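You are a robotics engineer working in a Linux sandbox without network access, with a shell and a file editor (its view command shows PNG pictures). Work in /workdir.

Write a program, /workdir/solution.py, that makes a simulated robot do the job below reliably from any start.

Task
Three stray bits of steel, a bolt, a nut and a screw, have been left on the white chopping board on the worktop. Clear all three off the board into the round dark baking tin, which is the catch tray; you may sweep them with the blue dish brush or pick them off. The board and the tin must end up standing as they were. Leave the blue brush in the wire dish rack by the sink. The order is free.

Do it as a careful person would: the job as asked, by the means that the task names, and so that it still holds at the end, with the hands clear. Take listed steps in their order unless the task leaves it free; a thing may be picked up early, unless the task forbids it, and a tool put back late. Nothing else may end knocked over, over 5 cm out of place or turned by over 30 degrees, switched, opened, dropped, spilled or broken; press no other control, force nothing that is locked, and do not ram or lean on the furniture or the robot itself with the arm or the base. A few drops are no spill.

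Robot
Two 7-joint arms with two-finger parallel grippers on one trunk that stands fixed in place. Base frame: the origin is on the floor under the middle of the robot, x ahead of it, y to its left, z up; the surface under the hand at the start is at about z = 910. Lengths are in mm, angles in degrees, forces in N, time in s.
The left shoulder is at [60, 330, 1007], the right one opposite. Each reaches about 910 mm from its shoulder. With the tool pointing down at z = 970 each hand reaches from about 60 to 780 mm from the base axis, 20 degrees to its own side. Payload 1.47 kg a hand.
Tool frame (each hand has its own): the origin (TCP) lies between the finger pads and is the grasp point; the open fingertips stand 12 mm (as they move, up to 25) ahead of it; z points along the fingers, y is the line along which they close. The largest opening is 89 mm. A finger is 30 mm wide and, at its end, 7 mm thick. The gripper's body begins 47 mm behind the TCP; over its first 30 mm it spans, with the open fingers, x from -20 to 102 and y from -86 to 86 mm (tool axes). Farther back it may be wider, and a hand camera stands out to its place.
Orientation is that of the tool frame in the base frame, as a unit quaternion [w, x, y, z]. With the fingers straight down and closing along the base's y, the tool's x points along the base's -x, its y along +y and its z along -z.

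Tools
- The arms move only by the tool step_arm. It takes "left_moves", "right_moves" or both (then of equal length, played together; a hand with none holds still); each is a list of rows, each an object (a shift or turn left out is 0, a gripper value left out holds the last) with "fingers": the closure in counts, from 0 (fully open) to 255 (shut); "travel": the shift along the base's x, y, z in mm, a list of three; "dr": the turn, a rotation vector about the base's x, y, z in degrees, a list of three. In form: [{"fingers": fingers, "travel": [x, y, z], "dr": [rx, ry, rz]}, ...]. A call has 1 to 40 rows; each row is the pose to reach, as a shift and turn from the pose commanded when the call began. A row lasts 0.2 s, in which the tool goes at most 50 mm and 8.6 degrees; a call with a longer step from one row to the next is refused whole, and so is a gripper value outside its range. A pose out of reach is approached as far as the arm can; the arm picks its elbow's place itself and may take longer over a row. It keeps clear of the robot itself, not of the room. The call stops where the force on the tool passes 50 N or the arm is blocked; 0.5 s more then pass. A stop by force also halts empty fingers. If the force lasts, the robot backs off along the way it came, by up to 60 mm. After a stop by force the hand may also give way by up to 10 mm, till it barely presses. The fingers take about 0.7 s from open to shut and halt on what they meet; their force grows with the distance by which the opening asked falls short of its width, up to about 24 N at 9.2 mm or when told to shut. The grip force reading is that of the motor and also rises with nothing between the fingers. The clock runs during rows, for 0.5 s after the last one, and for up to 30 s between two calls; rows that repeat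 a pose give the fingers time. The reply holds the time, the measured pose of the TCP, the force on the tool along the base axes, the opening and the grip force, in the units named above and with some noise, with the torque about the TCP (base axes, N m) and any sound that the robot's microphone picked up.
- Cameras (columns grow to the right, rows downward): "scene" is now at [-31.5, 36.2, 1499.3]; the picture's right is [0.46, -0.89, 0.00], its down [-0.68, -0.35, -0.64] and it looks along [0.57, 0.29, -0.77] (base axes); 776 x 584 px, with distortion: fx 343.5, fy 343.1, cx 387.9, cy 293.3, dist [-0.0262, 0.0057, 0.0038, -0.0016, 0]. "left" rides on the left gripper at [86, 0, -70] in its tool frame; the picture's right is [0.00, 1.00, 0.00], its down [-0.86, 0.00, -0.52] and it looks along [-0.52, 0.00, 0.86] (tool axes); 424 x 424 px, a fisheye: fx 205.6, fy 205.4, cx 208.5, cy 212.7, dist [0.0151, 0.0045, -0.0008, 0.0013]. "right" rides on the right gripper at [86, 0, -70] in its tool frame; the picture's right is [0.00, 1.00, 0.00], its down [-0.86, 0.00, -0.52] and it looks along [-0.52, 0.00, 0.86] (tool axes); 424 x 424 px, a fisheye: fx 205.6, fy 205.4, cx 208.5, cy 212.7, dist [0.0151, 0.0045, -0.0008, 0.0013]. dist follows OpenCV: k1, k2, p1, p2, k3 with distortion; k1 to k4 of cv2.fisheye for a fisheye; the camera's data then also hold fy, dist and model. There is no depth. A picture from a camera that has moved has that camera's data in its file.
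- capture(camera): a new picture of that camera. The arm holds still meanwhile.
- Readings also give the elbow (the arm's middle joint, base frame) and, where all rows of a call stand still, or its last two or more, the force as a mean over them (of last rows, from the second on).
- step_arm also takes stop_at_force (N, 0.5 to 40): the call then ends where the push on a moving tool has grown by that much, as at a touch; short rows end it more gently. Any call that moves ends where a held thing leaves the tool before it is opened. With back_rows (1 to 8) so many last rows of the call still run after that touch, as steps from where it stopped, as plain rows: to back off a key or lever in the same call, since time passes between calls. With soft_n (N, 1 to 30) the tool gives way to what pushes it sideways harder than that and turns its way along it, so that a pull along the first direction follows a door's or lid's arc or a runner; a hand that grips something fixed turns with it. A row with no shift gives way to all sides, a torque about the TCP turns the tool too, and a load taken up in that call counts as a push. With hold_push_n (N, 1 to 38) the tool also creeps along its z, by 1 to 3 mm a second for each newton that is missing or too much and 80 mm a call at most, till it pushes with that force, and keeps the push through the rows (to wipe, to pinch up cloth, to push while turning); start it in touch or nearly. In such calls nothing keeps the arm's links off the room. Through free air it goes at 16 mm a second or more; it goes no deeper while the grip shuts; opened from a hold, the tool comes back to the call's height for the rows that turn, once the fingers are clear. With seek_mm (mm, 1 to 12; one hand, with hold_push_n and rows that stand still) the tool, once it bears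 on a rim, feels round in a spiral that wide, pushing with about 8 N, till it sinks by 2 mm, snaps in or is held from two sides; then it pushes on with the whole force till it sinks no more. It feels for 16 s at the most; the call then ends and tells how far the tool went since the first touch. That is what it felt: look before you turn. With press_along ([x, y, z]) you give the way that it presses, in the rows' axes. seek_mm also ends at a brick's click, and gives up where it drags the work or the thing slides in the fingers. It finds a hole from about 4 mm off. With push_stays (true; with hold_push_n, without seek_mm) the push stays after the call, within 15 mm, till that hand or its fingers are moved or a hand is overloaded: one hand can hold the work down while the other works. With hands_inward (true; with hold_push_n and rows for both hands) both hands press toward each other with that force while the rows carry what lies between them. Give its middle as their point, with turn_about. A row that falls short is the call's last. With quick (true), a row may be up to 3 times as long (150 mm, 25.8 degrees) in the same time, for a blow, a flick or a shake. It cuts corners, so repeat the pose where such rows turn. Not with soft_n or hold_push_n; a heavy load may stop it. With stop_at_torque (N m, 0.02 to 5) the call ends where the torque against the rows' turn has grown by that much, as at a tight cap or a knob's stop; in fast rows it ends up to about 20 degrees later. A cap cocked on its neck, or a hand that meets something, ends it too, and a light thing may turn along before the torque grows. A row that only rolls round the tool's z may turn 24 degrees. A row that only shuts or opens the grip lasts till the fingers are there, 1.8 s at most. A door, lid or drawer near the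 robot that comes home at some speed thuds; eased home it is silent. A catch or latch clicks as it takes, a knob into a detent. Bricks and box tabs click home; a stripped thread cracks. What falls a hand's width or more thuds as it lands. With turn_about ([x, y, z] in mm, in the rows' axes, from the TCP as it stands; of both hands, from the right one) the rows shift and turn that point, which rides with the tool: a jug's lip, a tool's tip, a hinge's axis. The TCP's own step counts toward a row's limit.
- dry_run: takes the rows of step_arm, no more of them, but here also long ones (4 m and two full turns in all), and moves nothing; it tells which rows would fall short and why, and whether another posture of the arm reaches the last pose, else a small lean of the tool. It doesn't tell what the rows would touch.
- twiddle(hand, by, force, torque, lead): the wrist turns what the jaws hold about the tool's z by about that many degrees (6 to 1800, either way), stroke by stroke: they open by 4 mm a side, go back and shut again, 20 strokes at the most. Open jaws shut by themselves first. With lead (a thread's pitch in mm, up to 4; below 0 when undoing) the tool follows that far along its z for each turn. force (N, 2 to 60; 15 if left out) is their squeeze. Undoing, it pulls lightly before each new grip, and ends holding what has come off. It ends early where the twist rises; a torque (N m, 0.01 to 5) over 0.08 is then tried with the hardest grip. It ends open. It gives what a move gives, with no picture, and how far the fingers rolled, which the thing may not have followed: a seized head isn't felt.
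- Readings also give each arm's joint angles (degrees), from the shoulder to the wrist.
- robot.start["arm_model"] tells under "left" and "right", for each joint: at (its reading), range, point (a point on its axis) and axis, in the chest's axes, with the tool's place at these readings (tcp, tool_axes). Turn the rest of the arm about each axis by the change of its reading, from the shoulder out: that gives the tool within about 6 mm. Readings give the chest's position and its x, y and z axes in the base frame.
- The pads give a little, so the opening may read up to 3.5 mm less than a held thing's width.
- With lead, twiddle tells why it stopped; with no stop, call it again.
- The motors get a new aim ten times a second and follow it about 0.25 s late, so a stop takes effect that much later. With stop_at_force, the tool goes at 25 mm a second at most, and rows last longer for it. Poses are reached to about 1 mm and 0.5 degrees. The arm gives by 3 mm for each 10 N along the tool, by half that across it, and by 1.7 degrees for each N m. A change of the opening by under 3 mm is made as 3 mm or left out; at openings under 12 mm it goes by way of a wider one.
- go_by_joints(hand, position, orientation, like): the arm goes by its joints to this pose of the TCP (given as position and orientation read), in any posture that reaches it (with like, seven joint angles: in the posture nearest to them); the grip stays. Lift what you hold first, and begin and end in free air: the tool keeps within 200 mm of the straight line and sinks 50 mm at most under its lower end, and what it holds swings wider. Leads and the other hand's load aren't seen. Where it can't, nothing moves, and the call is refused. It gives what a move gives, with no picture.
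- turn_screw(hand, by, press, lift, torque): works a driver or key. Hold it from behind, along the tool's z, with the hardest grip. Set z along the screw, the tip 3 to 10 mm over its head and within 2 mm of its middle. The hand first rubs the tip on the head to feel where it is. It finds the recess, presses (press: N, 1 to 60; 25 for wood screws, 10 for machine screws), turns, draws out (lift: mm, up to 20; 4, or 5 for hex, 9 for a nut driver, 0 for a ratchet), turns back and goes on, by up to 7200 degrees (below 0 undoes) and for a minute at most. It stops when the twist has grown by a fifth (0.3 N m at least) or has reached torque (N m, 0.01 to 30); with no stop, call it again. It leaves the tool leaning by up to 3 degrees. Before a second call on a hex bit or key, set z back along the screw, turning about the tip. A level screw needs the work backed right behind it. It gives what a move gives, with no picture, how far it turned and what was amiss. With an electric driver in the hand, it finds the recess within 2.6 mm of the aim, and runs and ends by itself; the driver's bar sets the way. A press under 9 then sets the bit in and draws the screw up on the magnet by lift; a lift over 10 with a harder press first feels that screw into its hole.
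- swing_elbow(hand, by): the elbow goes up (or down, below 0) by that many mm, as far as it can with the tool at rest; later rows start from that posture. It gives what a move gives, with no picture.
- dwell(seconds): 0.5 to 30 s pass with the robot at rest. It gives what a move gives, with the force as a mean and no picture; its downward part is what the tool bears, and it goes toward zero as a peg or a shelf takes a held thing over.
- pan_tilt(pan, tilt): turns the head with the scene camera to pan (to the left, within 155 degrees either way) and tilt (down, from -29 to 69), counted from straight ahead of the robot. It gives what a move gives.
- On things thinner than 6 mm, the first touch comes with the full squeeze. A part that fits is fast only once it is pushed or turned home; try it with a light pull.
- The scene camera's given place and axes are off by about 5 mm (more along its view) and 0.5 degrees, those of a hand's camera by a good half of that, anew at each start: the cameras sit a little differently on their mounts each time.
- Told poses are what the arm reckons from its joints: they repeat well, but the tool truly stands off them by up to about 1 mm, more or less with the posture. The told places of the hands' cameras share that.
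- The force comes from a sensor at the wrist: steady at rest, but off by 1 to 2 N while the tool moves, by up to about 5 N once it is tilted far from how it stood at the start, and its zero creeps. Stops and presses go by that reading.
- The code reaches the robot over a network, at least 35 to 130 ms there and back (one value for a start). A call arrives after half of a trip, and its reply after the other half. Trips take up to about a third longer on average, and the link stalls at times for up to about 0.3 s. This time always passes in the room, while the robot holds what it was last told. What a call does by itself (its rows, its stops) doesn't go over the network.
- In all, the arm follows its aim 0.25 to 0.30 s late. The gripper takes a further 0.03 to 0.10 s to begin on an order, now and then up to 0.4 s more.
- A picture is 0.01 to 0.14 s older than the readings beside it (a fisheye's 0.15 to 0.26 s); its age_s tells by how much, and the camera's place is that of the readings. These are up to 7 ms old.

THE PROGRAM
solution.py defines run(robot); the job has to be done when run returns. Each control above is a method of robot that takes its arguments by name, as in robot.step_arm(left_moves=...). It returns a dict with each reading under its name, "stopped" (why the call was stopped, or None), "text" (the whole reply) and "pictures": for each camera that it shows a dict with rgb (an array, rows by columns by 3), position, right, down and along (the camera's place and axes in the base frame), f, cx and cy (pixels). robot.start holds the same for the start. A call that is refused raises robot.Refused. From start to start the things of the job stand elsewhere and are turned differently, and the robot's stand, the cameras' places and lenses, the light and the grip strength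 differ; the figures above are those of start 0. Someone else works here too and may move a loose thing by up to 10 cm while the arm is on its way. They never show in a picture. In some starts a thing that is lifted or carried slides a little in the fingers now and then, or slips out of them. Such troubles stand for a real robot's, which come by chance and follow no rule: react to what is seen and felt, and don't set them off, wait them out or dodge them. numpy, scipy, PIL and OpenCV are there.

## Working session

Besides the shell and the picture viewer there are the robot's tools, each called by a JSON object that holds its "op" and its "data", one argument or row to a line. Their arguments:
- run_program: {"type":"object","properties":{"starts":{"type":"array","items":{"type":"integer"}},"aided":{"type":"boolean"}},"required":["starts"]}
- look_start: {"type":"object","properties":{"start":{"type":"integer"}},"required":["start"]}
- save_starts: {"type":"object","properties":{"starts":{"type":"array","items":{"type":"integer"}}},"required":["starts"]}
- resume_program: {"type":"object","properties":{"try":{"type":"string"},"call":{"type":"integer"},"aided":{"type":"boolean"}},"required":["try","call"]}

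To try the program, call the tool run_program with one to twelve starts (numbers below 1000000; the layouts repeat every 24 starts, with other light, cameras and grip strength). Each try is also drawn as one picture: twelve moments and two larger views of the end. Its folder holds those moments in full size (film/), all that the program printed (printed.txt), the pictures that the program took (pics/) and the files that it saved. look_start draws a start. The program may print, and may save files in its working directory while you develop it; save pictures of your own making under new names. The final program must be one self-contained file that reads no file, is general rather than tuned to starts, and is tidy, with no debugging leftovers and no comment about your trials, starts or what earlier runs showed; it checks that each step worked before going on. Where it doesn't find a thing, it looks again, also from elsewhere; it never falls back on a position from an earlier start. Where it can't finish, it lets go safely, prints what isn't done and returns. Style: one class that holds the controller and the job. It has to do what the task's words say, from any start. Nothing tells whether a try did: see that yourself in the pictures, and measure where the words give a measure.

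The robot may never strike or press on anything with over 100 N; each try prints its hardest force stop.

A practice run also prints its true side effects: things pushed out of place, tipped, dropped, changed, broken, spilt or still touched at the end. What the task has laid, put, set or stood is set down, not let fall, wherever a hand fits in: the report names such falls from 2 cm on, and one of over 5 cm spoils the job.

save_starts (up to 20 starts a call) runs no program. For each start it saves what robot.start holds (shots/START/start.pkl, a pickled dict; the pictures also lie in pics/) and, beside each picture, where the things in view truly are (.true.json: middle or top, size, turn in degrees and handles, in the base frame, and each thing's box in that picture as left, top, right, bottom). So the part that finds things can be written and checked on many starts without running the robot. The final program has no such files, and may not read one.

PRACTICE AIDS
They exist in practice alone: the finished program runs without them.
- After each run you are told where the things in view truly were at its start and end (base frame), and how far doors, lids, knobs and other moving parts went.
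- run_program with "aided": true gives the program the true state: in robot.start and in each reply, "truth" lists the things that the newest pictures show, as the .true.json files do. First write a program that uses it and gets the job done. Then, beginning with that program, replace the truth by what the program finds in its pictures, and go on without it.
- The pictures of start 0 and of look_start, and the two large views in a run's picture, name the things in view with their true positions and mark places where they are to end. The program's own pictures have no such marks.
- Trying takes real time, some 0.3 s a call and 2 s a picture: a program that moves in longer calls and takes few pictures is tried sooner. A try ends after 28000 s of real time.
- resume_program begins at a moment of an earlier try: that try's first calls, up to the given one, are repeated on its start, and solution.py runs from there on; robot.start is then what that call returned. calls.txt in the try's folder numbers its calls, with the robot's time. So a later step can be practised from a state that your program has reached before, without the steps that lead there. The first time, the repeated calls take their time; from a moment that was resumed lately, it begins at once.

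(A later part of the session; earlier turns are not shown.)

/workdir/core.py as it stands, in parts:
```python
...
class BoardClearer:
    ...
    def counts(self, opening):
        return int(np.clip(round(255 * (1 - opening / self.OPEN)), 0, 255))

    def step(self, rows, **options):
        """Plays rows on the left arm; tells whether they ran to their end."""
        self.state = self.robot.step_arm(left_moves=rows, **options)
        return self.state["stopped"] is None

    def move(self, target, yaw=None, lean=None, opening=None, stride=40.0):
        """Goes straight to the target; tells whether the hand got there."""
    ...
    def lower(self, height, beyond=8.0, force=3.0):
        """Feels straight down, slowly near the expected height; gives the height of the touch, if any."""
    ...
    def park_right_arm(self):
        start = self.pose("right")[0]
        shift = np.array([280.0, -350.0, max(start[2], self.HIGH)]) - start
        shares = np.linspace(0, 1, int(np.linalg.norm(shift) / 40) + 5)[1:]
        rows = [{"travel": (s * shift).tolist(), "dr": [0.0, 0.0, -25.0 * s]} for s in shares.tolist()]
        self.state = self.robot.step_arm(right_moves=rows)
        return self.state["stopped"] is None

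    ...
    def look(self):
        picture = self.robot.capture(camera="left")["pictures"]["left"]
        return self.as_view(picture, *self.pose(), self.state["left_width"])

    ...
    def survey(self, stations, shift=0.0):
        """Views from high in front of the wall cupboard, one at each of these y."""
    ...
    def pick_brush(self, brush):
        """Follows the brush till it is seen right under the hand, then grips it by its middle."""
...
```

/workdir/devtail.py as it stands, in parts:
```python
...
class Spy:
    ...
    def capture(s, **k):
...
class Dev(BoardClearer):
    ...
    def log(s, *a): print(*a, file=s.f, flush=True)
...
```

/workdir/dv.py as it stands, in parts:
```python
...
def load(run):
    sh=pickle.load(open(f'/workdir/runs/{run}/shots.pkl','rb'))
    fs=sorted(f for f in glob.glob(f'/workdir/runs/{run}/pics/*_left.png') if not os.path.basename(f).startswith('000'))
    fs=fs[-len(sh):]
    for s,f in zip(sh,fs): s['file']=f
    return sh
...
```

```bash
cd /workdir; cat devtail.py; echo ------; cat devdrop.py; echo ------; cat devbrush.py; echo -----; cat brief.py; echo -----; cat dv.py; echo ----; cat summ.py; ls runs/019_start15 runs/019_start15/pics runs/019_start15/film; cat runs/019_start15/calls.txt | head -80
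```

```text
# ======================================================================= DEV ONLY
import pickle, time, sys
np.set_printoptions(precision=1, suppress=True, linewidth=220)
def _fmt(o):
    if isinstance(o, SimpleNamespace):
        if hasattr(o, 'rgb'): return 'view'
        return '{' + ' '.join(f"{k[:3]}={_fmt(v)}" for k, v in vars(o).items() if k != 'points') + '}'
    if isinstance(o, (list, tuple)): return '[' + ', '.join(_fmt(v) for v in o) + ']'
    if isinstance(o, (float, np.floating)): return f"{o:.2f}" if abs(o) < 2 else f"{o:.1f}"
    return str(o)
class Spy:
    def __init__(s, r, dev): s.r, s.d, s.start, s.Refused = r, dev, r.start, r.Refused
    def step_arm(s, **k):
        try: l = s.r.step_arm(**k)
        except s.r.Refused as e: s.d.log('REFUSED', e); print('REFUSED', e); raise
        h = 'left' if 'left_moves' in k else 'right'
        extra = [x for x in l['text'].split('\n') if not x.startswith(('t:', 'left_', 'right_', 'chest', 'head', 'left joints', 'right joints', 'stopped'))]
        s.d.log(f"  {l['t']} {h[0]} n{len(k[h+'_moves'])}", l[h+'_position'], 'F', l[h+'_wrist_force'], 'w', l[h+'_width'], l[h+'_grip_force'], 'J', np.round(l[h+'_joint angles']).astype(int), 'Ez', round(l[h+'_elbow'][2]), (l['stopped'] or '')[:120], extra or '')
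        if l['stopped'] and not k.get('stop_at_force'): s.d.note(f"STOP t={l['t']} {np.array(l[h+'_position'])} {l['stopped'][:90]}")
        s.d.minE = min(s.d.minE, l['left_elbow'][2]); return l
    def capture(s, **k):
        r = s.r.capture(**k); d = s.d
        for t in r.get('truth', []):
            o = d.T.get(t['name'])
            if t['name'] == 'dish rack' and 'top' not in t: d.T['rack body'] = t; continue
            if o and 'centre' in t and 'centre' in o and np.linalg.norm(np.array(o['centre']) - t['centre']) > 3: d.log('   MOVED', t['name'], o['centre'], t['centre'], t.get('yaw'), t.get('tilt'))
            d.T[t['name']] = t
        p = dict(r['pictures'][k['camera']]); p.pop('rgb')
        tag = '/'.join(sys._getframe(i).f_code.co_name for i in (2, 3, 4))
        d.shots.append(dict(tag=tag, pic=p, truth=dict(d.T), width=d.state['left_width'], tcp=d.state['left_position'], q=d.state['left_orientation']))
        d.log(f"  pic {len(d.shots)-1} {tag}")
        pickle.dump(d.shots, open('shots.pkl', 'wb')); return r
class Dev(BoardClearer):
    def __init__(s, robot):
        s.f = open('log.txt', 'w'); s.T = {t['name']: t for t in robot.start.get('truth', []) if t['name'] != 'dish rack' or 'top' in t}; s.shots = []; s.notes = []; s.minE = 1e9
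        super().__init__(Spy(robot, s))
    def log(s, *a): print(*a, file=s.f, flush=True)
    def note(s, t): s.notes.append(t); s.log('NOTE', t)
def _wrap(name):
    f = getattr(BoardClearer, name)
    def g(s, *a, **k):
        t0 = time.process_time(); r = f(s, *a, **k); s.log(name, '->', _fmt(r), f"({time.process_time()-t0:.1f}s)")
        if name in ('pick_bit', 'put_in_tin', 'pick_brush', 'find_board', 'find_tin', 'find_rack', 'refind_brush') and not r: s.note(f"{name} failed t={s.state['t']}")
        if name == 'look_into_tin' and len(s.taken_places) != s.in_tin: s.note(f"count {len(s.taken_places)} vs {s.in_tin}")
        if name == 'put_back': s.note(f"put_back t={s.state['t']}")
        return r
    setattr(Dev, name, g)
for _n in dir(BoardClearer):
    if _n.startswith(('find_', 'refind_', 'pick_', 'put_', 'look_into', 'lay_', 'lies_', 'cramped', 'draw_', 'plan_grip_x', 'clear_', 'bits_on')) or _n in ('lower', 'grip'): _wrap(_n)
def run(robot):
    d = Dev(robot)
    try: d.run()
    finally: print(f"t={d.state['t']} pics={len(d.shots)} minElbow={d.minE:.0f} in_tin={d.in_tin}", *[n for n in d.notes if not n.startswith("put_")][:10], sep=' | ')
------

DROP_BITS, DROP_BRUSH = 2, 1
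_step = Spy.step_arm
def _dropping(s, **k):
    d = s.d
    if not hasattr(d, 'rng'):
        d.rng = np.random.default_rng(int(np.asarray(s.start['pictures']['left']['rgb']).sum()) % 100000); d.nb = d.nr = 0; d.last = -1
    names = [sys._getframe(i).f_code.co_name for i in range(1, 6)]
    rows = k.get('left_moves')
    far = rows and 'travel' in rows[-1] and np.linalg.norm(rows[-1]['travel'][:2]) > 120
    bit = far and d.gripping and 'put_in_tin' in names and d.nb < DROP_BITS and d.last != d.in_tin
    brush = far and d.gripping and 'lay_in_rack' in names and d.nr < DROP_BRUSH and d.state["left_position"][2] > 1080
    if not (bit or brush): return _step(s, **k)
    if bit: d.nb += 1; d.last = d.in_tin
    else: d.nr += 1
    share = d.rng.uniform(0.3, 0.65) if bit else d.rng.uniform(0.3, 0.55)
    n = max(2, round(share * len(rows))); end = rows[-1]
    rows = [{'travel': (np.array(end['travel']) * share * i / n).tolist(), 'dr': (np.array(end['dr']) * share * i / n).tolist()} for i in range(1, n + 1)]
    rows[-1]['fingers'] = d.counts(d.state['left_width'] + 25)
    rows.append(dict(rows[-1]))
    _step(s, left_moves=rows); l = dict(_step(s, left_moves=[{'fingers': 255}] * 3))
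    l['stopped'] = 'dropped'; d.note(f"DROP {'bit' if bit else 'brush'} at {np.array(l['left_position'])}")
    return l
Spy.step_arm = _dropping
------

Dev.clear_board = lambda s: True
-----
import sys,re
r,t0,t1=sys.argv[1],float(sys.argv[2]),float(sys.argv[3]); t=0; mode=sys.argv[4] if len(sys.argv)>4 else ''
for l in open(f'runs/{r}/log.txt'):
    m=re.match(r'  (\d+\.\d) [lr] n',l)
    if m: t=float(m.group(1))
    if not t0<=t<=t1: continue
    l=l.rstrip()
    if m:
        if 'm' in mode or 'stopped' in l or 'reach' in l: print(re.sub(r' J \[.*?\] Ez \d+','',l).replace('stopped in row','STOP').replace('(left hand): the force on the tool','')[:125])
    elif l.startswith('  pic'):
        if 'p' in mode: print(l[:40])
    elif l.startswith(('find_board','find_tin','bits_on','look_into','put_back','NOTE put','NOTE pick','find_rack')) and 'None (' not in l[:20] and 'a' not in mode: continue
    else: print(t,re.sub(r' flo=\d+.0| \(\d.\ds\)|cen=|ang=|len=|wid=|sco=','',l).replace('find_bits_','')[:210])
-----
import pickle,glob,os,cv2,numpy as np,importlib
from scipy.spatial.transform import Rotation
def load(run):
    sh=pickle.load(open(f'/workdir/runs/{run}/shots.pkl','rb'))
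    fs=sorted(f for f in glob.glob(f'/workdir/runs/{run}/pics/*_left.png') if not os.path.basename(f).startswith('000'))
    fs=fs[-len(sh):]
    for s,f in zip(sh,fs): s['file']=f
    return sh
def view(B,s):
    p=dict(s['pic']); p['rgb']=cv2.imread(s['file'])[...,::-1]
    w,x,y,z=s['q']
    return B.as_view(p,np.array(s['tcp']),Rotation.from_quat([x,y,z,w]),s['width'])
class R: start={}
----
import sys,glob,pickle,numpy as np
for r in sorted(glob.glob(f'runs/{sys.argv[1]}_*')):
    sh=pickle.load(open(r+'/shots.pkl','rb')); T=sh[-1]['truth']; T0=sh[3]['truth']
    tin=np.array(T['sandwich tin']['centre'][:2])
    d=[round(float(np.linalg.norm(np.array(T[n]['centre'][:2])-tin))) if n in T else None for n in ('bolt','steel nut','steel screw')]
    b=np.array(T['dish brush']['centre'])-T['dish rack']['top']
    mv=lambda n:np.round(np.array(T[n]['centre'])-T0[n]['centre']).tolist() if n in T0 else None
    moved=[l.strip()[6:] for l in open(r+'/log.txt') if 'MOVED' in l and any(k in l for k in ('board','tin','roll','rack'))]
    print(r[5:],'from tin',d,'brush',b,'board',mv('chopping board'),'tin',mv('sandwich tin'),moved or '')
runs/019_start15:
calls.txt
film
film.png
pics
printed.txt
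solution.py

runs/019_start15/film:
00_0s.png
01_13s.png
02_26s.png
03_43s.png
04_54s.png
05_65s.png
06_77s.png
07_90s.png
08_104s.png
09_123s.png
10_137s.png
11_147s.png

runs/019_start15/pics:
000_left.json
000_left.png
000_right.json
000_right.png
000_scene.json
000_scene.png
004_left.json
004_left.png
006_left.json
006_left.png
008_left.json
008_left.png
011_left.json
011_left.png
017_left.json
017_left.png
019_left.json
019_left.png
036_left.json
036_left.png
038_left.json
038_left.png
041_left.json
041_left.png
043_left.json
043_left.png
045_left.json
045_left.png
052_left.json
052_left.png
054_left.json
054_left.png
057_left.json
057_left.png
066_left.json
066_left.png
073_left.json
073_left.png
075_left.json
075_left.png
078_left.json
078_left.png
080_left.json
080_left.png
089_left.json
089_left.png
096_left.json
096_left.png
098_left.json
098_left.png
101_left.json
101_left.png
103_left.json
103_left.png
112_left.json
112_left.png
119_left.json
119_left.png
121_left.json
121_left.png
123_left.json
123_left.png
1 3.3 s step_arm
2 6.5 s step_arm
3 6.6 s capture
4 8.2 s step_arm
5 8.3 s capture
6 11.4 s step_arm
7 11.5 s capture
8 12.9 s step_arm
9 13.0 s capture
10 14.5 s step_arm
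11 17.1 s step_arm
12 18.5 s step_arm
13 20.3 s step_arm
14 20.4 s capture
15 21.8 s step_arm
16 21.9 s capture
17 23.3 s step_arm
18 26.0 s step_arm
19 29.8 s step_arm
20 31.2 s step_arm
21 32.6 s step_arm
22 33.6 s step_arm
23 35.0 s step_arm
24 37.0 s step_arm
25 37.8 s step_arm
26 38.8 s step_arm
27 39.6 s step_arm
28 42.6 s step_arm
29 42.7 s capture
30 44.3 s step_arm
31 44.3 s capture
32 47.9 s step_arm
33 47.9 s capture
34 49.4 s step_arm
35 49.4 s capture
36 50.8 s step_arm
37 50.9 s capture
38 54.0 s step_arm
39 56.4 s step_arm
40 57.8 s step_arm
41 59.4 s step_arm
42 59.4 s capture
43 60.9 s step_arm
44 60.9 s capture
45 64.6 s step_arm
46 64.6 s capture
47 67.0 s step_arm
48 69.3 s step_arm
49 71.3 s step_arm
50 72.7 s step_arm
51 73.9 s step_arm
52 77.2 s step_arm
53 77.2 s capture
54 80.0 s step_arm
55 82.0 s step_arm
56 83.8 s step_arm
57 85.0 s step_arm
58 86.5 s step_arm
59 86.5 s capture
60 88.7 s step_arm
61 88.8 s capture
62 90.2 s step_arm
63 90.3 s capture
64 93.0 s step_arm
65 93.1 s capture
66 94.6 s step_arm
67 97.0 s step_arm
68 98.9 s step_arm
69 100.3 s step_arm
70 101.5 s step_arm
71 103.5 s step_arm
72 103.6 s capture
73 106.3 s step_arm
74 108.0 s step_arm
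75 109.5 s step_arm
76 110.7 s step_arm
77 112.3 s step_arm
78 112.3 s capture
79 114.8 s step_arm
80 114.8 s capture
```

```bash
cd /workdir; ls runs/019_start17 runs/019_start17/film; cat runs/019_start20/calls.txt | head -150 | cut -c1-160
```

```text
runs/019_start17:
calls.txt
film
film.png
pics
printed.txt
solution.py

runs/019_start17/film:
00_0s.png
01_23s.png
02_34s.png
03_53s.png
04_64s.png
05_81s.png
06_93s.png
07_110s.png
08_122s.png
09_143s.png
10_160s.png
11_182s.png
1 3.2 s step_arm
2 6.5 s step_arm
3 6.6 s capture
4 8.3 s step_arm
5 8.4 s capture
6 11.4 s step_arm
7 11.5 s capture
8 13.0 s step_arm
9 13.1 s capture
10 14.7 s step_arm
11 17.8 s step_arm
12 20.0 s step_arm
13 22.3 s step_arm
14 22.4 s capture
15 23.9 s step_arm
16 24.0 s capture
17 25.5 s step_arm
18 28.1 s step_arm
19 32.4 s step_arm
20 33.9 s step_arm
21 35.3 s step_arm
22 36.4 s step_arm
23 37.9 s step_arm
24 38.7 s step_arm
25 39.8 s step_arm
26 40.6 s step_arm
27 43.9 s step_arm
28 44.0 s capture
29 45.7 s step_arm
30 45.8 s capture
31 49.1 s step_arm
32 49.2 s capture
33 50.6 s step_arm
34 50.8 s capture
35 52.4 s step_arm
36 57.4 s step_arm
37 58.9 s step_arm
38 61.6 s step_arm
39 61.7 s capture
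40 67.6 s step_arm
41 67.7 s capture
42 70.6 s step_arm
43 72.1 s step_arm
44 74.9 s step_arm
45 75.0 s capture
46 76.5 s step_arm
47 76.6 s capture
48 79.6 s step_arm
49 79.7 s capture
50 82.0 s step_arm
51 82.1 s capture
52 83.7 s step_arm
53 89.5 s step_arm
54 91.0 s step_arm
55 92.9 s step_arm
56 93.1 s capture
57 98.2 s step_arm
58 98.3 s capture
59 99.8 s step_arm
60 102.5 s step_arm
61 106.1 s step_arm
62 107.6 s step_arm
63 109.1 s step_arm
64 112.1 s step_arm
65 113.5 s step_arm
66 115.6 s step_arm
67 116.7 s step_arm
68 120.8 s step_arm
69 122.9 s step_arm
70 124.0 s step_arm
71 126.0 s step_arm
72 129.3 s step_arm
73 129.4 s capture
74 130.9 s step_arm
75 131.0 s capture
76 133.5 s step_arm
77 133.7 s capture
78 135.3 s step_arm
79 135.4 s capture
80 139.0 s step_arm
81 139.1 s capture
82 140.6 s step_arm
83 140.7 s capture
84 144.9 s step_arm
85 145.0 s capture
86 147.3 s step_arm
87 153.0 s step_arm
88 155.4 s step_arm
89 156.9 s step_arm
90 159.1 s step_arm
91 160.2 s step_arm
92 161.3 s step_arm
93 164.4 s step_arm
94 165.8 s step_arm
95 167.7 s step_arm
96 168.5 s step_arm
97 170.0 s step_arm
98 171.1 s step_arm
99 173.0 s step_arm
100 174.1 s step_arm
101 177.5 s step_arm
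102 177.7 s capture
103 179.1 s step_arm
104 179.2 s capture
105 182.0 s step_arm
106 182.1 s capture
107 183.6 s step_arm
108 183.7 s capture
109 187.3 s step_arm
110 187.4 s capture
111 188.9 s step_arm
112 192.5 s step_arm
113 197.0 s step_arm
114 198.4 s step_arm
115 200.1 s step_arm
116 201.6 s step_arm
117 202.7 s step_arm
118 206.7 s step_arm
119 209.2 s step_arm
120 210.2 s step_arm
121 212.2 s step_arm
122 215.5 s step_arm
123 215.6 s capture
124 217.2 s step_arm
125 217.3 s capture
126 220.9 s step_arm
127 221.0 s capture
128 222.5 s step_arm
129 222.6 s capture
130 224.1 s step_arm
131 224.2 s capture
132 227.0 s step_arm
133 229.4 s step_arm
134 230.9 s step_arm
135 232.4 s step_arm
136 232.5 s capture
137 234.0 s step_arm
138 234.1 s capture
139 236.8 s step_arm
140 236.9 s capture
141 238.5 s step_arm
142 240.9 s step_arm
143 243.0 s step_arm
144 244.5 s step_arm
145 245.7 s step_arm
146 248.2 s step_arm
147 248.3 s capture
148 249.3 s step_arm
149 249.4 s capture
150 252.2 s step_arm
```

```bash
cd /workdir; cat core.py devtail.py devbrush.py > solution.py; python -c "import ast;ast.parse(open('solution.py').read())"
```

```text
(no output)
```

{"op": "run_program", "data": {
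  "starts": [15,20,17],
  "aided": true
}}

```text
start 15: the program ran to its end; ended at 56 s after 32 calls; force stops 0; side effects: none; picture: runs/020_start15/film.png
truly, at the start (base frame, mm): bolt middle [628.0, 320.0, 926.0], turned -90.0 degrees; sandwich tin middle [487.0, 28.0, 933.0], turned 152.0 degrees; steel nut middle [548.0, 320.0, 924.0], turned -90.0 degrees; steel screw middle [588.0, 250.0, 925.0], turned -90.0 degrees; dish brush middle [628.0, 486.0, 930.0], turned 16.0 degrees; dish rack top [590.0, 730.0, 941.0], turned 0.0 degrees; chopping board middle [588.0, 290.0, 915.0], turned 0.0 degrees; dishwasher power button middle [404.0, 406.0, 794.0], slid to -0.0 (shut 0.0, open 3.0); dishwasher start button middle [404.0, 95.0, 794.0], slid to -0.0 (shut 0.0, open 3.0); dishwasher programme button middle [404.0, 151.0, 794.0], slid to -0.0 (shut 0.0, open 3.0); dish rack middle [581.0, 794.0, 973.0], turned 0.0 degrees
truly, at the end (base frame, mm): bolt middle [628.0, 320.0, 926.0], turned -90.0 degrees; sandwich tin middle [487.0, 28.0, 933.0], turned 152.0 degrees; steel nut middle [548.0, 320.0, 924.0], turned -90.0 degrees; steel screw middle [588.0, 250.0, 925.0], turned -90.0 degrees; dish brush middle [592.0, 739.0, 961.0], turned 1.0 degrees; dish rack top [590.0, 730.0, 941.0], turned 0.0 degrees; chopping board middle [588.0, 290.0, 915.0], turned 0.0 degrees; gas hob front left knob middle [460.0, -440.0, 929.0], turned to 0.0 degrees (shut 0.0, open 160.0); gas hob back left knob middle [460.0, -506.0, 929.0], turned to 0.0 degrees (shut 0.0, open 160.0); dishwasher power button middle [404.0, 406.0, 794.0], slid to -0.0 (shut 0.0, open 3.0); gas hob back right knob middle [460.0, -572.0, 929.0], turned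 to 0.0 degrees (shut 0.0, open 160.0); front left burner cap middle [565.0, -270.0, 940.0], turned -90.0 degrees; front left pan support middle [565.0, -270.0, 938.0], turned -90.0 degrees; dishwasher programme button middle [404.0, 151.0, 794.0], slid to -0.0 (shut 0.0, open 3.0); oven temperature knob middle [395.0, -405.0, 792.0], turned to 0.0 degrees (shut 0.0, open 260.0); oven function knob middle [395.0, -230.0, 792.0], turned to 0.0 degrees (shut 0.0, open 180.0)
truly, parts that move: dishwasher power button slides from 0 (shut) to 3 (open) mm: -0 at the start, -0 to -0 on the way, -0 at the end; dishwasher start button slides from 0 (shut) to 3 (open) mm: -0 at the start, -0 to -0 on the way, -0 at the end; dishwasher programme button slides from 0 (shut) to 3 (open) mm: -0 at the start, -0 to -0 on the way, -0 at the end; gas hob front left knob turns from 0 (shut) to 160 (open) degrees: 0 at the start, 0 to 0 on the way, 0 at the end; gas hob back left knob turns from 0 (shut) to 160 (open) degrees: 0 at the start, 0 to 0 on the way, 0 at the end; gas hob back right knob turns from 0 (shut) to 160 (open) degrees: 0 at the start, 0 to 0 on the way, 0 at the end; oven temperature knob turns from 0 (shut) to 260 (open) degrees: 0 at the start, 0 to 0 on the way, 0 at the end; gas hob front right knob turns from 0 (shut) to 160 (open) degrees: 0 at the start, 0 to 0 on the way, 0 at the end
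t=56.2 pics=7 minElbow=1200 in_tin=0

start 20: the program ran to its end; ended at 58 s after 34 calls; force stops 0; side effects: none; picture: runs/020_start20/film.png
truly, at the start (base frame, mm): bolt middle [528.0, 270.0, 926.0], turned -90.0 degrees; sandwich tin middle [505.0, -67.0, 933.0], turned 16.0 degrees; steel nut middle [448.0, 270.0, 924.0], turned -90.0 degrees; steel screw middle [488.0, 200.0, 925.0], turned -90.0 degrees; dish brush middle [488.0, 420.0, 930.0], turned 0.0 degrees; dish rack top [590.0, 680.0, 941.0], turned 0.0 degrees; chopping board middle [488.0, 240.0, 915.0], turned 0.0 degrees; dishwasher start button middle [404.0, 45.0, 794.0], slid to -0.0 (shut 0.0, open 3.0); dishwasher programme button middle [404.0, 101.0, 794.0], slid to -0.0 (shut 0.0, open 3.0)
truly, at the end (base frame, mm): bolt middle [528.0, 270.0, 926.0], turned -90.0 degrees; sandwich tin middle [505.0, -67.0, 933.0], turned 16.0 degrees; steel nut middle [448.0, 270.0, 924.0], turned -90.0 degrees; steel screw middle [488.0, 200.0, 925.0], turned -90.0 degrees; dish brush middle [574.0, 692.0, 960.0], turned -1.0 degrees; dish rack top [590.0, 680.0, 941.0], turned 0.0 degrees; chopping board middle [488.0, 240.0, 915.0], turned 0.0 degrees; gas hob front left knob middle [460.0, -490.0, 929.0], turned to 0.0 degrees (shut 0.0, open 160.0); gas hob back left knob middle [460.0, -556.0, 929.0], turned to 0.0 degrees (shut 0.0, open 160.0); front left burner cap middle [565.0, -320.0, 940.0], turned -90.0 degrees; dishwasher power button middle [404.0, 356.0, 794.0], slid to -0.0 (shut 0.0, open 3.0); kitchen roll middle [738.0, 436.0, 1043.0], turned -90.0 degrees; front left pan support middle [565.0, -320.0, 938.0], turned -90.0 degrees; oven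 function knob middle [395.0, -280.0, 792.0], turned to 0.0 degrees (shut 0.0, open 180.0); oven temperature knob middle [395.0, -455.0, 792.0], turned to 0.0 degrees (shut 0.0, open 260.0); gas hob back right knob middle [460.0, -622.0, 929.0], turned to 0.0 degrees (shut 0.0, open 160.0)
truly, parts that move: dishwasher start button slides from 0 (shut) to 3 (open) mm: -0 at the start, -0 to -0 on the way, -0 at the end; dishwasher programme button slides from 0 (shut) to 3 (open) mm: -0 at the start, -0 to -0 on the way, -0 at the end; gas hob front left knob turns from 0 (shut) to 160 (open) degrees: 0 at the start, 0 to 0 on the way, 0 at the end; gas hob back left knob turns from 0 (shut) to 160 (open) degrees: 0 at the start, 0 to 0 on the way, 0 at the end; oven function knob turns from 0 (shut) to 180 (open) degrees: 0 at the start, 0 to 0 on the way, 0 at the end; oven temperature knob turns from 0 (shut) to 260 (open) degrees: 0 at the start, 0 to 0 on the way, 0 at the end; gas hob back right knob turns from 0 (shut) to 160 (open) degrees: 0 at the start, 0 to 0 on the way, 0 at the end; gas hob front right knob turns from 0 (shut) to 160 (open) degrees: 0 at the start, 0 to 0 on the way, 0 at the end
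t=57.9 pics=8 minElbow=1215 in_tin=0

start 17: the program ran to its end; ended at 58 s after 32 calls; force stops 0; side effects: none; picture: runs/020_start17/film.png
truly, at the start (base frame, mm): bolt middle [550.0, 200.0, 926.0], turned -90.0 degrees; sandwich tin middle [490.0, -60.0, 933.0], turned -90.0 degrees; steel nut middle [470.0, 200.0, 924.0], turned -90.0 degrees; dish brush middle [488.0, 434.0, 930.0], turned -3.0 degrees; chopping board middle [510.0, 170.0, 915.0], turned 0.0 degrees
truly, at the end (base frame, mm): bolt middle [550.0, 200.0, 926.0], turned -90.0 degrees; sandwich tin middle [490.0, -60.0, 933.0], turned -90.0 degrees; steel nut middle [470.0, 200.0, 924.0], turned -90.0 degrees; steel screw middle [510.0, 130.0, 925.0], turned -90.0 degrees; dish brush middle [533.0, 688.0, 960.0], turned 1.0 degrees; dish rack top [540.0, 680.0, 941.0], turned 0.0 degrees; chopping board middle [510.0, 170.0, 915.0], turned 0.0 degrees; gas hob front left knob middle [410.0, -490.0, 929.0], turned to 0.0 degrees (shut 0.0, open 160.0); front left burner cap middle [515.0, -320.0, 940.0], turned -90.0 degrees; dishwasher power button middle [354.0, 356.0, 794.0], slid to -0.0 (shut 0.0, open 3.0); front left pan support middle [515.0, -320.0, 938.0], turned -90.0 degrees; kitchen roll middle [760.0, 366.0, 1043.0], turned -90.0 degrees; gas hob back left knob middle [410.0, -556.0, 929.0], turned to 0.0 degrees (shut 0.0, open 160.0); gas hob back right knob middle [410.0, -622.0, 929.0], turned to 0.0 degrees (shut 0.0, open 160.0); kitchen roll holder middle [775.0, 355.0, 1084.0], turned -90.0 degrees; oven function knob middle [345.0, -280.0, 792.0], turned to 0.0 degrees (shut 0.0, open 180.0)
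truly, parts that move: gas hob front left knob turns from 0 (shut) to 160 (open) degrees: 0 at the start, 0 to 0 on the way, 0 at the end; gas hob back left knob turns from 0 (shut) to 160 (open) degrees: 0 at the start, 0 to 0 on the way, 0 at the end; gas hob back right knob turns from 0 (shut) to 160 (open) degrees: 0 at the start, 0 to 0 on the way, 0 at the end; oven function knob turns from 0 (shut) to 180 (open) degrees: 0 at the start, 0 to 0 on the way, 0 at the end; oven temperature knob turns from 0 (shut) to 260 (open) degrees: 0 at the start, 0 to 0 on the way, 0 at the end; tap lever turns from 0 (shut) to 60 (open) degrees: -0 at the start, -0 to -0 on the way, -0 at the end; tap spout turns from 0 (shut) to 100 (open) degrees: 0 at the start, 0 to 0 on the way, 0 at the end; third second corner socket switch turns from -7 (shut) to 7 (open) degrees: 7 at the start, 7 to 7 on the way, 7 at the end
t=58.3 pics=7 minElbow=1218 in_tin=0
```

```bash
cd /workdir; cat > solution.py <<'E'
def run(robot):
    s=robot.start
    print(s['text'][:700])
    for c in ('scene','left'):
        r=robot.capture(camera=c)
        for t in r.get('truth',[]):
            if 'brush' in t['name'] or 'roll' in t['name']: print(c,t)
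E
```

```text
(no output)
```

{"op": "resume_program", "data": {
  "try": "019_start15",
  "call": 24,
  "aided": true
}}

```text
start 15: the program ran to its end; ended at 37 s after 2 calls; force stops 0; side effects: dish brush tipped; picture: runs/021_start15/film.png
truly, at the start (base frame, mm): bolt middle [628.0, 320.0, 926.0], turned -90.0 degrees; sandwich tin middle [487.0, 28.0, 933.0], turned 152.0 degrees; steel nut middle [548.0, 320.0, 924.0], turned -90.0 degrees; steel screw middle [588.0, 250.0, 925.0], turned -90.0 degrees; dish brush middle [628.0, 486.0, 930.0], turned 16.0 degrees; dish rack top [590.0, 730.0, 941.0], turned 0.0 degrees; chopping board middle [588.0, 290.0, 915.0], turned 0.0 degrees; dishwasher power button middle [404.0, 406.0, 794.0], slid to -0.0 (shut 0.0, open 3.0); dishwasher start button middle [404.0, 95.0, 794.0], slid to -0.0 (shut 0.0, open 3.0); dishwasher programme button middle [404.0, 151.0, 794.0], slid to -0.0 (shut 0.0, open 3.0); dish rack middle [581.0, 794.0, 973.0], turned 0.0 degrees
truly, at the end (base frame, mm): bolt middle [628.0, 320.0, 926.0], turned -90.0 degrees; sandwich tin middle [487.0, 28.0, 933.0], turned 152.0 degrees; steel nut middle [548.0, 320.0, 924.0], turned -90.0 degrees; steel screw middle [588.0, 250.0, 925.0], turned -90.0 degrees; dish brush middle [581.0, 788.0, 957.0], turned 0.0 degrees; dish rack top [590.0, 730.0, 941.0], turned 0.0 degrees; dish rack middle [581.0, 794.0, 973.0], turned 0.0 degrees; tap lever middle [405.0, 950.0, 992.0], turned to -0.0 degrees (shut 0.0, open 60.0); gas hob front left knob middle [460.0, -440.0, 929.0], turned to 0.0 degrees (shut 0.0, open 160.0); gas hob back left knob middle [460.0, -506.0, 929.0], turned to 0.0 degrees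 (shut 0.0, open 160.0); kitchen roll middle [838.0, 486.0, 1043.0], turned -90.0 degrees; gas hob back right knob middle [460.0, -572.0, 929.0], turned to 0.0 degrees (shut 0.0, open 160.0); front left burner cap middle [565.0, -270.0, 940.0], turned -90.0 degrees; tap spout middle [289.0, 955.0, 1185.0], turned to 0.0 degrees (shut 0.0, open 100.0); front left pan support middle [565.0, -270.0, 938.0], turned -90.0 degrees; third second corner socket switch middle [977.0, 770.0, 1052.0], turned to 7.0 degrees (shut -7.0, open 7.0)
truly, parts that move: dishwasher power button slides from 0 (shut) to 3 (open) mm: -0 at the start, -0 to -0 on the way, -0 at the end; dishwasher start button slides from 0 (shut) to 3 (open) mm: -0 at the start, -0 to -0 on the way, -0 at the end; dishwasher programme button slides from 0 (shut) to 3 (open) mm: -0 at the start, -0 to -0 on the way, -0 at the end; gas hob front left knob turns from 0 (shut) to 160 (open) degrees: 0 at the start, 0 to 0 on the way, 0 at the end; gas hob back left knob turns from 0 (shut) to 160 (open) degrees: 0 at the start, 0 to 0 on the way, 0 at the end; gas hob back right knob turns from 0 (shut) to 160 (open) degrees: 0 at the start, 0 to 0 on the way, 0 at the end; oven temperature knob turns from 0 (shut) to 260 (open) degrees: 0 at the start, 0 to 0 on the way, 0 at the end; gas hob front right knob turns from 0 (shut) to 160 (open) degrees: 0 at the start, 0 to 0 on the way, 0 at the end
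t: 37.0
left_position: [594.5, 736.3, 1104.2]
left_orientation: [-0.067, 0.994, 0.002, 0.091]
left_wrist_force: [0.0, 0.2, -0.4]
left_moment: [-0.01, -0.02, -0.01]
left_width: 0.0
left_grip_force: 20.6
left_joint angles: [-49.9, 35.6, 24.4, 50.7, -15.3, 83.1, -30.9]
left_elbow: [212.0, 476.0, 1217.2]
right_position: [280.1, -349.9, 1180.0]
right_orientation: [0.0, 0.215, 0.977, -0.001]
right_wrist_force: [0.0, 0.3, 0.0]
right_moment: [-0.04, 0.0, 0.0]
right_width: 88.8
right_grip_force: 0.0
right_joint angles: [33.2, -47.2, -17.1, 116.2, -13.3, 109.4, -138.2]
right_elbow: [-82.8, -442.1, 1243.2]
left joints allow a turn about the tool's z of: [150.0, -210.0]
chest position: [0.0, 0.2, 1007.0
scene {'name': 'dish brush', 'centre': [581.0, 788.0, 957.0], 'size': [250.0, 50.0, 39.0], 'yaw': 0.0, 'tilt': 100, 'foot_top_z': [919.0, 994.0], 'handles': [[517.0, 782.0, 953.0]]}
scene {'name': 'kitchen roll', 'centre': [838.0, 486.0, 1043.0], 'size': [135.0, 139.0, 230.0], 'yaw': -90.0, 'tilt': 0, 'foot_top_z': [928.0, 1158.0]}
left {'name': 'dish brush', 'centre': [581.0, 788.0, 957.0], 'size': [250.0, 50.0, 39.0], 'yaw': 0.0, 'tilt': 100, 'foot_top_z': [919.0, 994.0], 'handles': [[517.0, 782.0, 953.0]]}
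left {'name': 'kitchen roll', 'centre': [838.0, 486.0, 1043.0], 'size': [135.0, 139.0, 230.0], 'yaw': -90.0, 'tilt': 0, 'foot_top_z': [928.0, 1158.0]}
```

{"op": "resume_program", "data": {
  "try": "019_start20",
  "call": 23,
  "aided": true
}}

```text
start 20: the program ran to its end; ended at 38 s after 2 calls; force stops 0; side effects: dish brush tipped; dish brush is still touched; picture: runs/022_start20/film.png
truly, at the start (base frame, mm): bolt middle [528.0, 270.0, 926.0], turned -90.0 degrees; sandwich tin middle [505.0, -67.0, 933.0], turned 16.0 degrees; steel nut middle [448.0, 270.0, 924.0], turned -90.0 degrees; steel screw middle [488.0, 200.0, 925.0], turned -90.0 degrees; dish brush middle [488.0, 420.0, 930.0], turned 0.0 degrees; dish rack top [590.0, 680.0, 941.0], turned 0.0 degrees; chopping board middle [488.0, 240.0, 915.0], turned 0.0 degrees; dishwasher start button middle [404.0, 45.0, 794.0], slid to -0.0 (shut 0.0, open 3.0); dishwasher programme button middle [404.0, 101.0, 794.0], slid to -0.0 (shut 0.0, open 3.0)
truly, at the end (base frame, mm): bolt middle [528.0, 270.0, 926.0], turned -90.0 degrees; sandwich tin middle [505.0, -67.0, 933.0], turned 16.0 degrees; steel nut middle [448.0, 270.0, 924.0], turned -90.0 degrees; steel screw middle [488.0, 200.0, 925.0], turned -90.0 degrees; dish brush middle [484.0, 473.0, 1035.0], turned 172.0 degrees; kitchen roll middle [738.0, 436.0, 1043.0], turned -90.0 degrees; chopping board middle [488.0, 240.0, 915.0], turned 0.0 degrees; kitchen roll holder middle [753.0, 425.0, 1084.0], turned -90.0 degrees; gas hob front left knob middle [460.0, -490.0, 929.0], turned to 0.0 degrees (shut 0.0, open 160.0); dish rack middle [581.0, 744.0, 973.0], turned 0.0 degrees; dishwasher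 power button middle [404.0, 356.0, 794.0], slid to -0.0 (shut 0.0, open 3.0); gas hob back left knob middle [460.0, -556.0, 929.0], turned to 0.0 degrees (shut 0.0, open 160.0); front left burner cap middle [565.0, -320.0, 940.0], turned -90.0 degrees; front left pan support middle [565.0, -320.0, 938.0], turned -90.0 degrees; oven function knob middle [395.0, -280.0, 792.0], turned to 0.0 degrees (shut 0.0, open 180.0); oven temperature knob middle [395.0, -455.0, 792.0], turned to 0.0 degrees (shut 0.0, open 260.0)
truly, parts that move: dishwasher start button slides from 0 (shut) to 3 (open) mm: -0 at the start, -0 to -0 on the way, -0 at the end; dishwasher programme button slides from 0 (shut) to 3 (open) mm: -0 at the start, -0 to -0 on the way, -0 at the end; gas hob front left knob turns from 0 (shut) to 160 (open) degrees: 0 at the start, 0 to 0 on the way, 0 at the end; gas hob back left knob turns from 0 (shut) to 160 (open) degrees: 0 at the start, 0 to 0 on the way, 0 at the end; oven function knob turns from 0 (shut) to 180 (open) degrees: 0 at the start, 0 to 0 on the way, 0 at the end; oven temperature knob turns from 0 (shut) to 260 (open) degrees: 0 at the start, 0 to 0 on the way, 0 at the end; gas hob back right knob turns from 0 (shut) to 160 (open) degrees: 0 at the start, 0 to 0 on the way, 0 at the end; gas hob front right knob turns from 0 (shut) to 160 (open) degrees: 0 at the start, 0 to 0 on the way, 0 at the end
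t: 37.9
left_position: [503.3, 467.7, 1104.8]
left_orientation: [-0.002, 1.0, -0.01, 0.001]
left_wrist_force: [0.1, 0.4, -0.1]
left_moment: [-0.06, 0.01, 0.0]
left_width: 0.0
left_grip_force: 17.3
left_joint angles: [-23.3, -2.5, 5.9, 97.1, 0.1, 85.2, -18.6]
left_elbow: [98.9, 340.9, 1302.2]
right_position: [279.8, -350.2, 1149.8]
right_orientation: [-0.001, 0.217, 0.976, -0.003]
right_wrist_force: [-0.2, 0.0, 0.3]
right_moment: [0.0, -0.04, 0.01]
right_width: 88.7
right_grip_force: 0.1
right_joint angles: [32.3, -50.0, -17.4, 122.9, -13.9, 105.5, -137.7]
right_elbow: [-94.0, -446.1, 1233.9]
left joints allow a turn about the tool's z of: [150.0, -190.0]
chest position: [0.1, 0.1, 1006.8]
ch
scene {'name': 'dish brush', 'centre': [484.0, 473.0, 1035.0], 'size': [250.0, 50.0, 39.0], 'yaw': 173.0, 'tilt': 92, 'foot_top_z': [909.0, 1160.0], 'handles': [[480.0, 471.0, 1100.0]]}
scene {'name': 'kitchen roll', 'centre': [738.0, 436.0, 1043.0], 'size': [135.0, 139.0, 230.0], 'yaw': -90.0, 'tilt': 0, 'foot_top_z': [928.0, 1158.0]}
scene {'name': 'kitchen roll holder', 'centre': [753.0, 425.0, 1084.0], 'size': [156.0, 156.0, 348.0], 'yaw': -90.0, 'tilt': 0, 'foot_top_z': [910.0, 1258.0]}
left {'name': 'dish brush', 'centre': [484.0, 473.0, 1035.0], 'size': [250.0, 50.0, 39.0], 'yaw': 172.0, 'tilt': 92, 'foot_top_z': [909.0, 1160.0], 'handles': [[480.0, 471.0, 1100.0]]}
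left {'name': 'kitchen roll', 'centre': [738.0, 436.0, 1043.0], 'size': [135.0, 139.0, 230.0], 'yaw': -90.0, 'tilt': 0, 'foot_top_z': [928.0, 1158.0]}
left {'name': 'kitchen roll holder', 'centre': [753.0, 425.0, 1084.0], 'size': [156.0, 156.0, 348.0], 'yaw': -90.0, 'tilt': 0, 'foot_top_z': [910.0, 1258.0]}
```

```bash
cd /workdir; cat > solution.py <<'E'
def run(robot):
    s=robot.start
    print(s['t'],s['left_position'],s['left_width'],s['left_grip_force'],s['left_wrist_force'],s['left_moment'])
    for c in ('scene','left'):
        r=robot.capture(camera=c)
    for t in r.get('truth',[]):
        if 'brush' in t['name']: print(c,t)
E
ls runs/022_start20/pics runs/021_start15/pics
```

```text
runs/021_start15/pics:
032_scene.json
032_scene.png
033_left.json
033_left.png

runs/022_start20/pics:
031_scene.json
031_scene.png
032_left.json
032_left.png
```

{"op": "resume_program", "data": {
  "try": "019_start20",
  "call": 22,
  "aided": true
}}

```text
start 20: the program ran to its end; ended at 37 s after 2 calls; force stops 0; side effects: dish brush is still touched; picture: runs/023_start20/film.png
truly, at the start (base frame, mm): bolt middle [528.0, 270.0, 926.0], turned -90.0 degrees; sandwich tin middle [505.0, -67.0, 933.0], turned 16.0 degrees; steel nut middle [448.0, 270.0, 924.0], turned -90.0 degrees; steel screw middle [488.0, 200.0, 925.0], turned -90.0 degrees; dish brush middle [488.0, 420.0, 930.0], turned 0.0 degrees; dish rack top [590.0, 680.0, 941.0], turned 0.0 degrees; chopping board middle [488.0, 240.0, 915.0], turned 0.0 degrees; dishwasher start button middle [404.0, 45.0, 794.0], slid to -0.0 (shut 0.0, open 3.0); dishwasher programme button middle [404.0, 101.0, 794.0], slid to -0.0 (shut 0.0, open 3.0)
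truly, at the end (base frame, mm): bolt middle [528.0, 270.0, 926.0], turned -90.0 degrees; sandwich tin middle [505.0, -67.0, 933.0], turned 16.0 degrees; steel nut middle [448.0, 270.0, 924.0], turned -90.0 degrees; steel screw middle [488.0, 200.0, 925.0], turned -90.0 degrees; dish brush middle [490.0, 469.0, 989.0], turned -1.0 degrees; chopping board middle [488.0, 240.0, 915.0], turned 0.0 degrees; dishwasher power button middle [404.0, 356.0, 794.0], slid to -0.0 (shut 0.0, open 3.0); kitchen roll middle [738.0, 436.0, 1043.0], turned -90.0 degrees; kitchen roll holder middle [753.0, 425.0, 1084.0], turned -90.0 degrees; dish rack middle [581.0, 744.0, 973.0], turned 0.0 degrees; gas hob front left knob middle [460.0, -490.0, 929.0], turned to 0.0 degrees (shut 0.0, open 160.0); gas hob back left knob middle [460.0, -556.0, 929.0], turned to 0.0 degrees (shut 0.0, open 160.0); front left burner cap middle [565.0, -320.0, 940.0], turned -90.0 degrees; front left pan support middle [565.0, -320.0, 938.0], turned -90.0 degrees; oven function knob middle [395.0, -280.0, 792.0], turned to 0.0 degrees (shut 0.0, open 180.0); oven temperature knob middle [395.0, -455.0, 792.0], turned to 0.0 degrees (shut 0.0, open 260.0)
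truly, parts that move: dishwasher start button slides from 0 (shut) to 3 (open) mm: -0 at the start, -0 to -0 on the way, -0 at the end; dishwasher programme button slides from 0 (shut) to 3 (open) mm: -0 at the start, -0 to -0 on the way, -0 at the end; gas hob front left knob turns from 0 (shut) to 160 (open) degrees: 0 at the start, 0 to 0 on the way, 0 at the end; gas hob back left knob turns from 0 (shut) to 160 (open) degrees: 0 at the start, 0 to 0 on the way, 0 at the end; oven function knob turns from 0 (shut) to 180 (open) degrees: 0 at the start, 0 to 0 on the way, 0 at the end; oven temperature knob turns from 0 (shut) to 260 (open) degrees: 0 at the start, 0 to 0 on the way, 0 at the end; gas hob back right knob turns from 0 (shut) to 160 (open) degrees: 0 at the start, 0 to 0 on the way, 0 at the end; gas hob front right knob turns from 0 (shut) to 160 (open) degrees: 0 at the start, 0 to 0 on the way, 0 at the end
36.4 [503.3, 468.8, 995.5] 18.8 21.5 [0.2, 0.2, -0.6] [-0.04, 0.03, 0.01]
left {'name': 'dish brush', 'centre': [490.0, 469.0, 989.0], 'size': [250.0, 50.0, 39.0], 'yaw': -1.0, 'tilt': 5, 'foot_top_z': [966.0, 1011.0], 'handles': [[425.0, 469.0, 982.0]]}
```

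```bash
cd /workdir; python - <<'E'
import cv2,glob,numpy as np
fs=['runs/023_start20/pics/'+f for f in sorted(__import__('os').listdir('runs/023_start20/pics')) if f.endswith('left.png')]+['runs/022_start20/pics/032_left.png','runs/021_start15/pics/033_left.png']
ims=[cv2.resize(cv2.imread(f),None,fx=1.4,fy=1.4,interpolation=cv2.INTER_CUBIC) for f in fs]
cv2.imwrite('viz/a.png',np.hstack(ims))
E
```

```text
(no output)
```

View /workdir/viz/a.png

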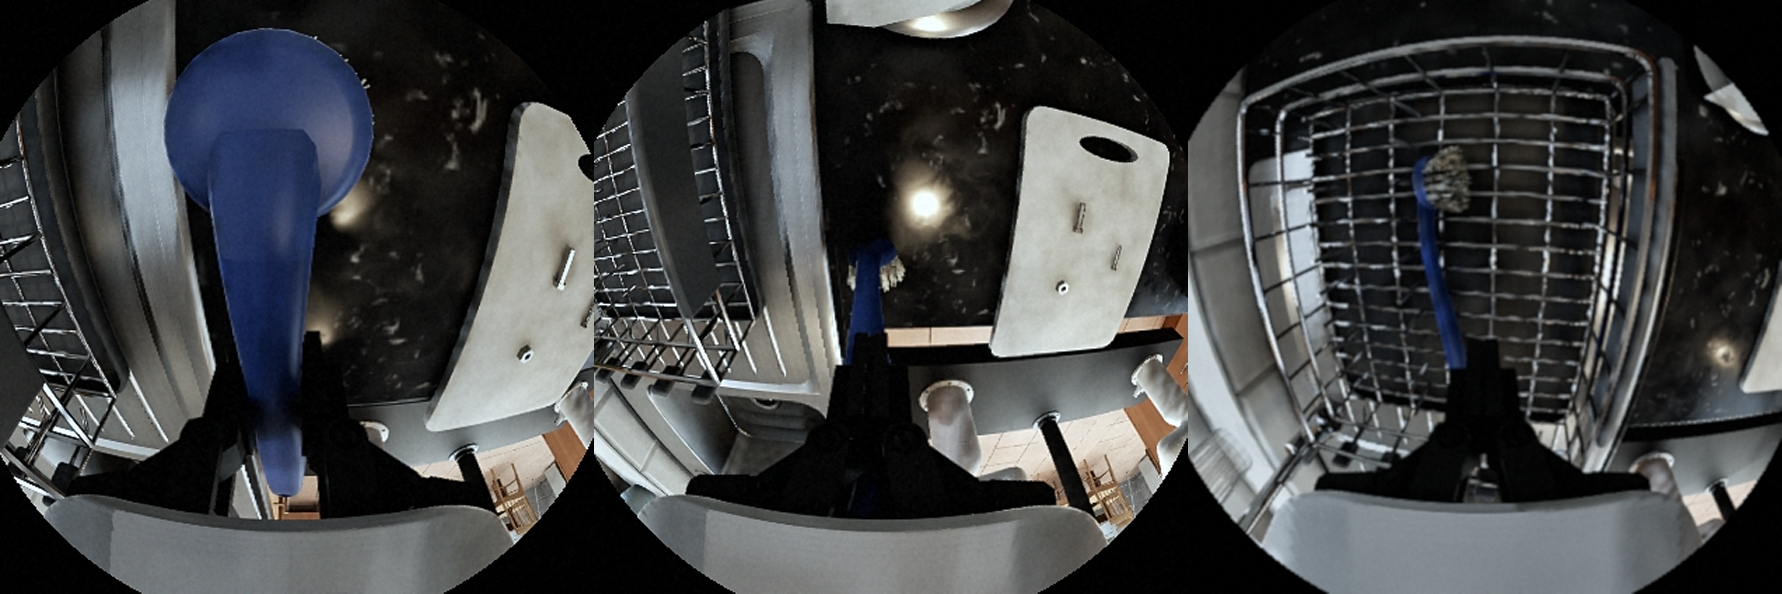

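```bash
cd /workdir; python - <<'E'
import glob,json
for s in range(24):
    T={}
    for f in glob.glob(f'shots/{s}/pics/*.true.json')+glob.glob(f'shots/{s}/*.true.json'):
        d=json.load(open(f))
        for t in (d if isinstance(d,list) else d.get('things',d.get('truth',[]))):
            T[t['name']+('T' if 'top' in t else '')]=t
    g=lambda n:(T[n].get('centre') or T[n].get('top'))[:2]+[T[n].get('yaw')] if n in T else None
    print(s,'board',g('chopping board'),'tin',g('sandwich tin'),'brush',g('dish brush'),'lane',g('dish rackT'),'roll',g('kitchen roll'),'holder',g('kitchen roll holder'))
E
cat > exp1.py <<'E'

def tb(d, tag=''):
    d.look(); t = d.T['dish brush']; d.log('BRUSH', tag, t); print(tag, t['centre'], 'yaw', t['yaw'], 'tilt', t['tilt'], 'w', d.state['left_width'], np.round(d.position)); return t
def run(robot):
    d = Dev(robot)
    d.park_right_arm()
    d.survey((470,))
    for L in (35, 45, 55, 65):
        t = d.T['dish brush']
        if t['tilt'] > 20: break
        b = SimpleNamespace(centre=np.array(t['centre'][:2]), angle=t['yaw'], height=t['centre'][2], slope=0)
        if not d.pick_brush(b): print('no pick'); break
        tb(d, 'held')
        d.move([480, 400, 985], -180, lean=(0, 0))
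        print(d.move([480, 400, 985], -180, lean=(0, L)), d.state['left_joint angles'])
        tb(d, f'lean {L}')
        print('touch', d.lower(960, beyond=35, force=2.0))
        tb(d, 'down')
        d.gripping = False
        d.step([{"fingers": d.counts(d.state['left_width'] + 14), 'travel': [0, 0, 7 * np.sin(np.radians(L)) + 1]}] * 2)
        back = np.array([0, -np.sin(np.radians(L)), np.cos(np.radians(L))])
        d.move(d.position + 50 * back, lean=(0, L), stride=10)
        d.move([480, 400, 1010], -180, lean=(0, 0), opening=88)
        tb(d, 'after')
E
cat core.py devtail.py exp1.py > solution.py
```

```text
0 board [460.0, 209.0, 0.0] tin [440.0, -21.0, -90.0] brush [375.0, 447.0, 32.0] lane [490.0, 730.0, 0.0] roll [710.0, 405.0, -90.0] holder None
1 board [560.0, 224.0, 0.0] tin [475.0, -7.0, 6.0] brush [545.0, 424.0, -151.0] lane [590.0, 730.0, 0.0] roll None holder None
2 board [487.0, 240.0, 0.0] tin [666.0, -39.0, 168.0] brush [487.0, 420.0, 0.0] lane [590.0, 680.0, 0.0] roll None holder None
3 board [617.0, 240.0, 0.0] tin [534.0, -29.0, 156.0] brush [656.0, 442.0, 0.0] lane [590.0, 680.0, 0.0] roll None holder None
4 board [445.0, 240.0, 0.0] tin [546.0, -39.0, 65.0] brush [474.0, 446.0, 161.0] lane [540.0, 680.0, 0.0] roll None holder None
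5 board [438.0, 240.0, 0.0] tin [518.0, -1.0, -170.0] brush [438.0, 420.0, 0.0] lane [540.0, 680.0, 0.0] roll None holder None
6 board [453.0, 240.0, 0.0] tin [596.0, 3.0, -13.0] brush [430.0, 450.0, -157.0] lane [540.0, 680.0, 0.0] roll [703.0, 436.0, -90.0] holder None
7 board [560.0, 230.0, 0.0] tin [514.0, 0.0, -178.0] brush [497.0, 463.0, 53.0] lane [590.0, 730.0, 0.0] roll None holder None
8 board [405.0, 290.0, 0.0] tin [420.0, 41.0, -166.0] brush [431.0, 478.0, -23.0] lane [490.0, 730.0, 0.0] roll [655.0, 486.0, -90.0] holder None
9 board [558.0, 290.0, 0.0] tin [497.0, -20.0, -177.0] brush [469.0, 499.0, -17.0] lane [540.0, 730.0, 0.0] roll [808.0, 486.0, -90.0] holder None
10 board [467.0, 240.0, 0.0] tin [470.0, -10.0, 43.0] brush [497.0, 441.0, -27.0] lane [540.0, 680.0, 0.0] roll None holder None
11 board [517.0, 290.0, 0.0] tin [545.0, 49.0, 97.0] brush [545.0, 435.0, 2.0] lane [590.0, 730.0, 0.0] roll None holder None
12 board [510.0, 194.0, 0.0] tin [617.0, -48.0, -168.0] brush [543.0, 394.0, -148.0] lane None roll None holder None
13 board [460.0, 193.0, 0.0] tin [538.0, -43.0, -104.0] brush [401.0, 452.0, 7.0] lane [490.0, 680.0, 0.0] roll [710.0, 389.0, -90.0] holder None
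14 board None tin None brush None lane None roll None holder None
15 board None tin None brush None lane None roll None holder None
16 board None tin None brush None lane None roll None holder None
17 board None tin None brush None lane None roll None holder None
18 board None tin None brush None lane None roll None holder None
19 board None tin None brush None lane None roll None holder None
20 board None tin None brush None lane None roll None holder None
21 board None tin None brush None lane None roll None holder None
22 board None tin None brush None lane None roll None holder None
23 board None tin None brush None lane None roll None holder None
```

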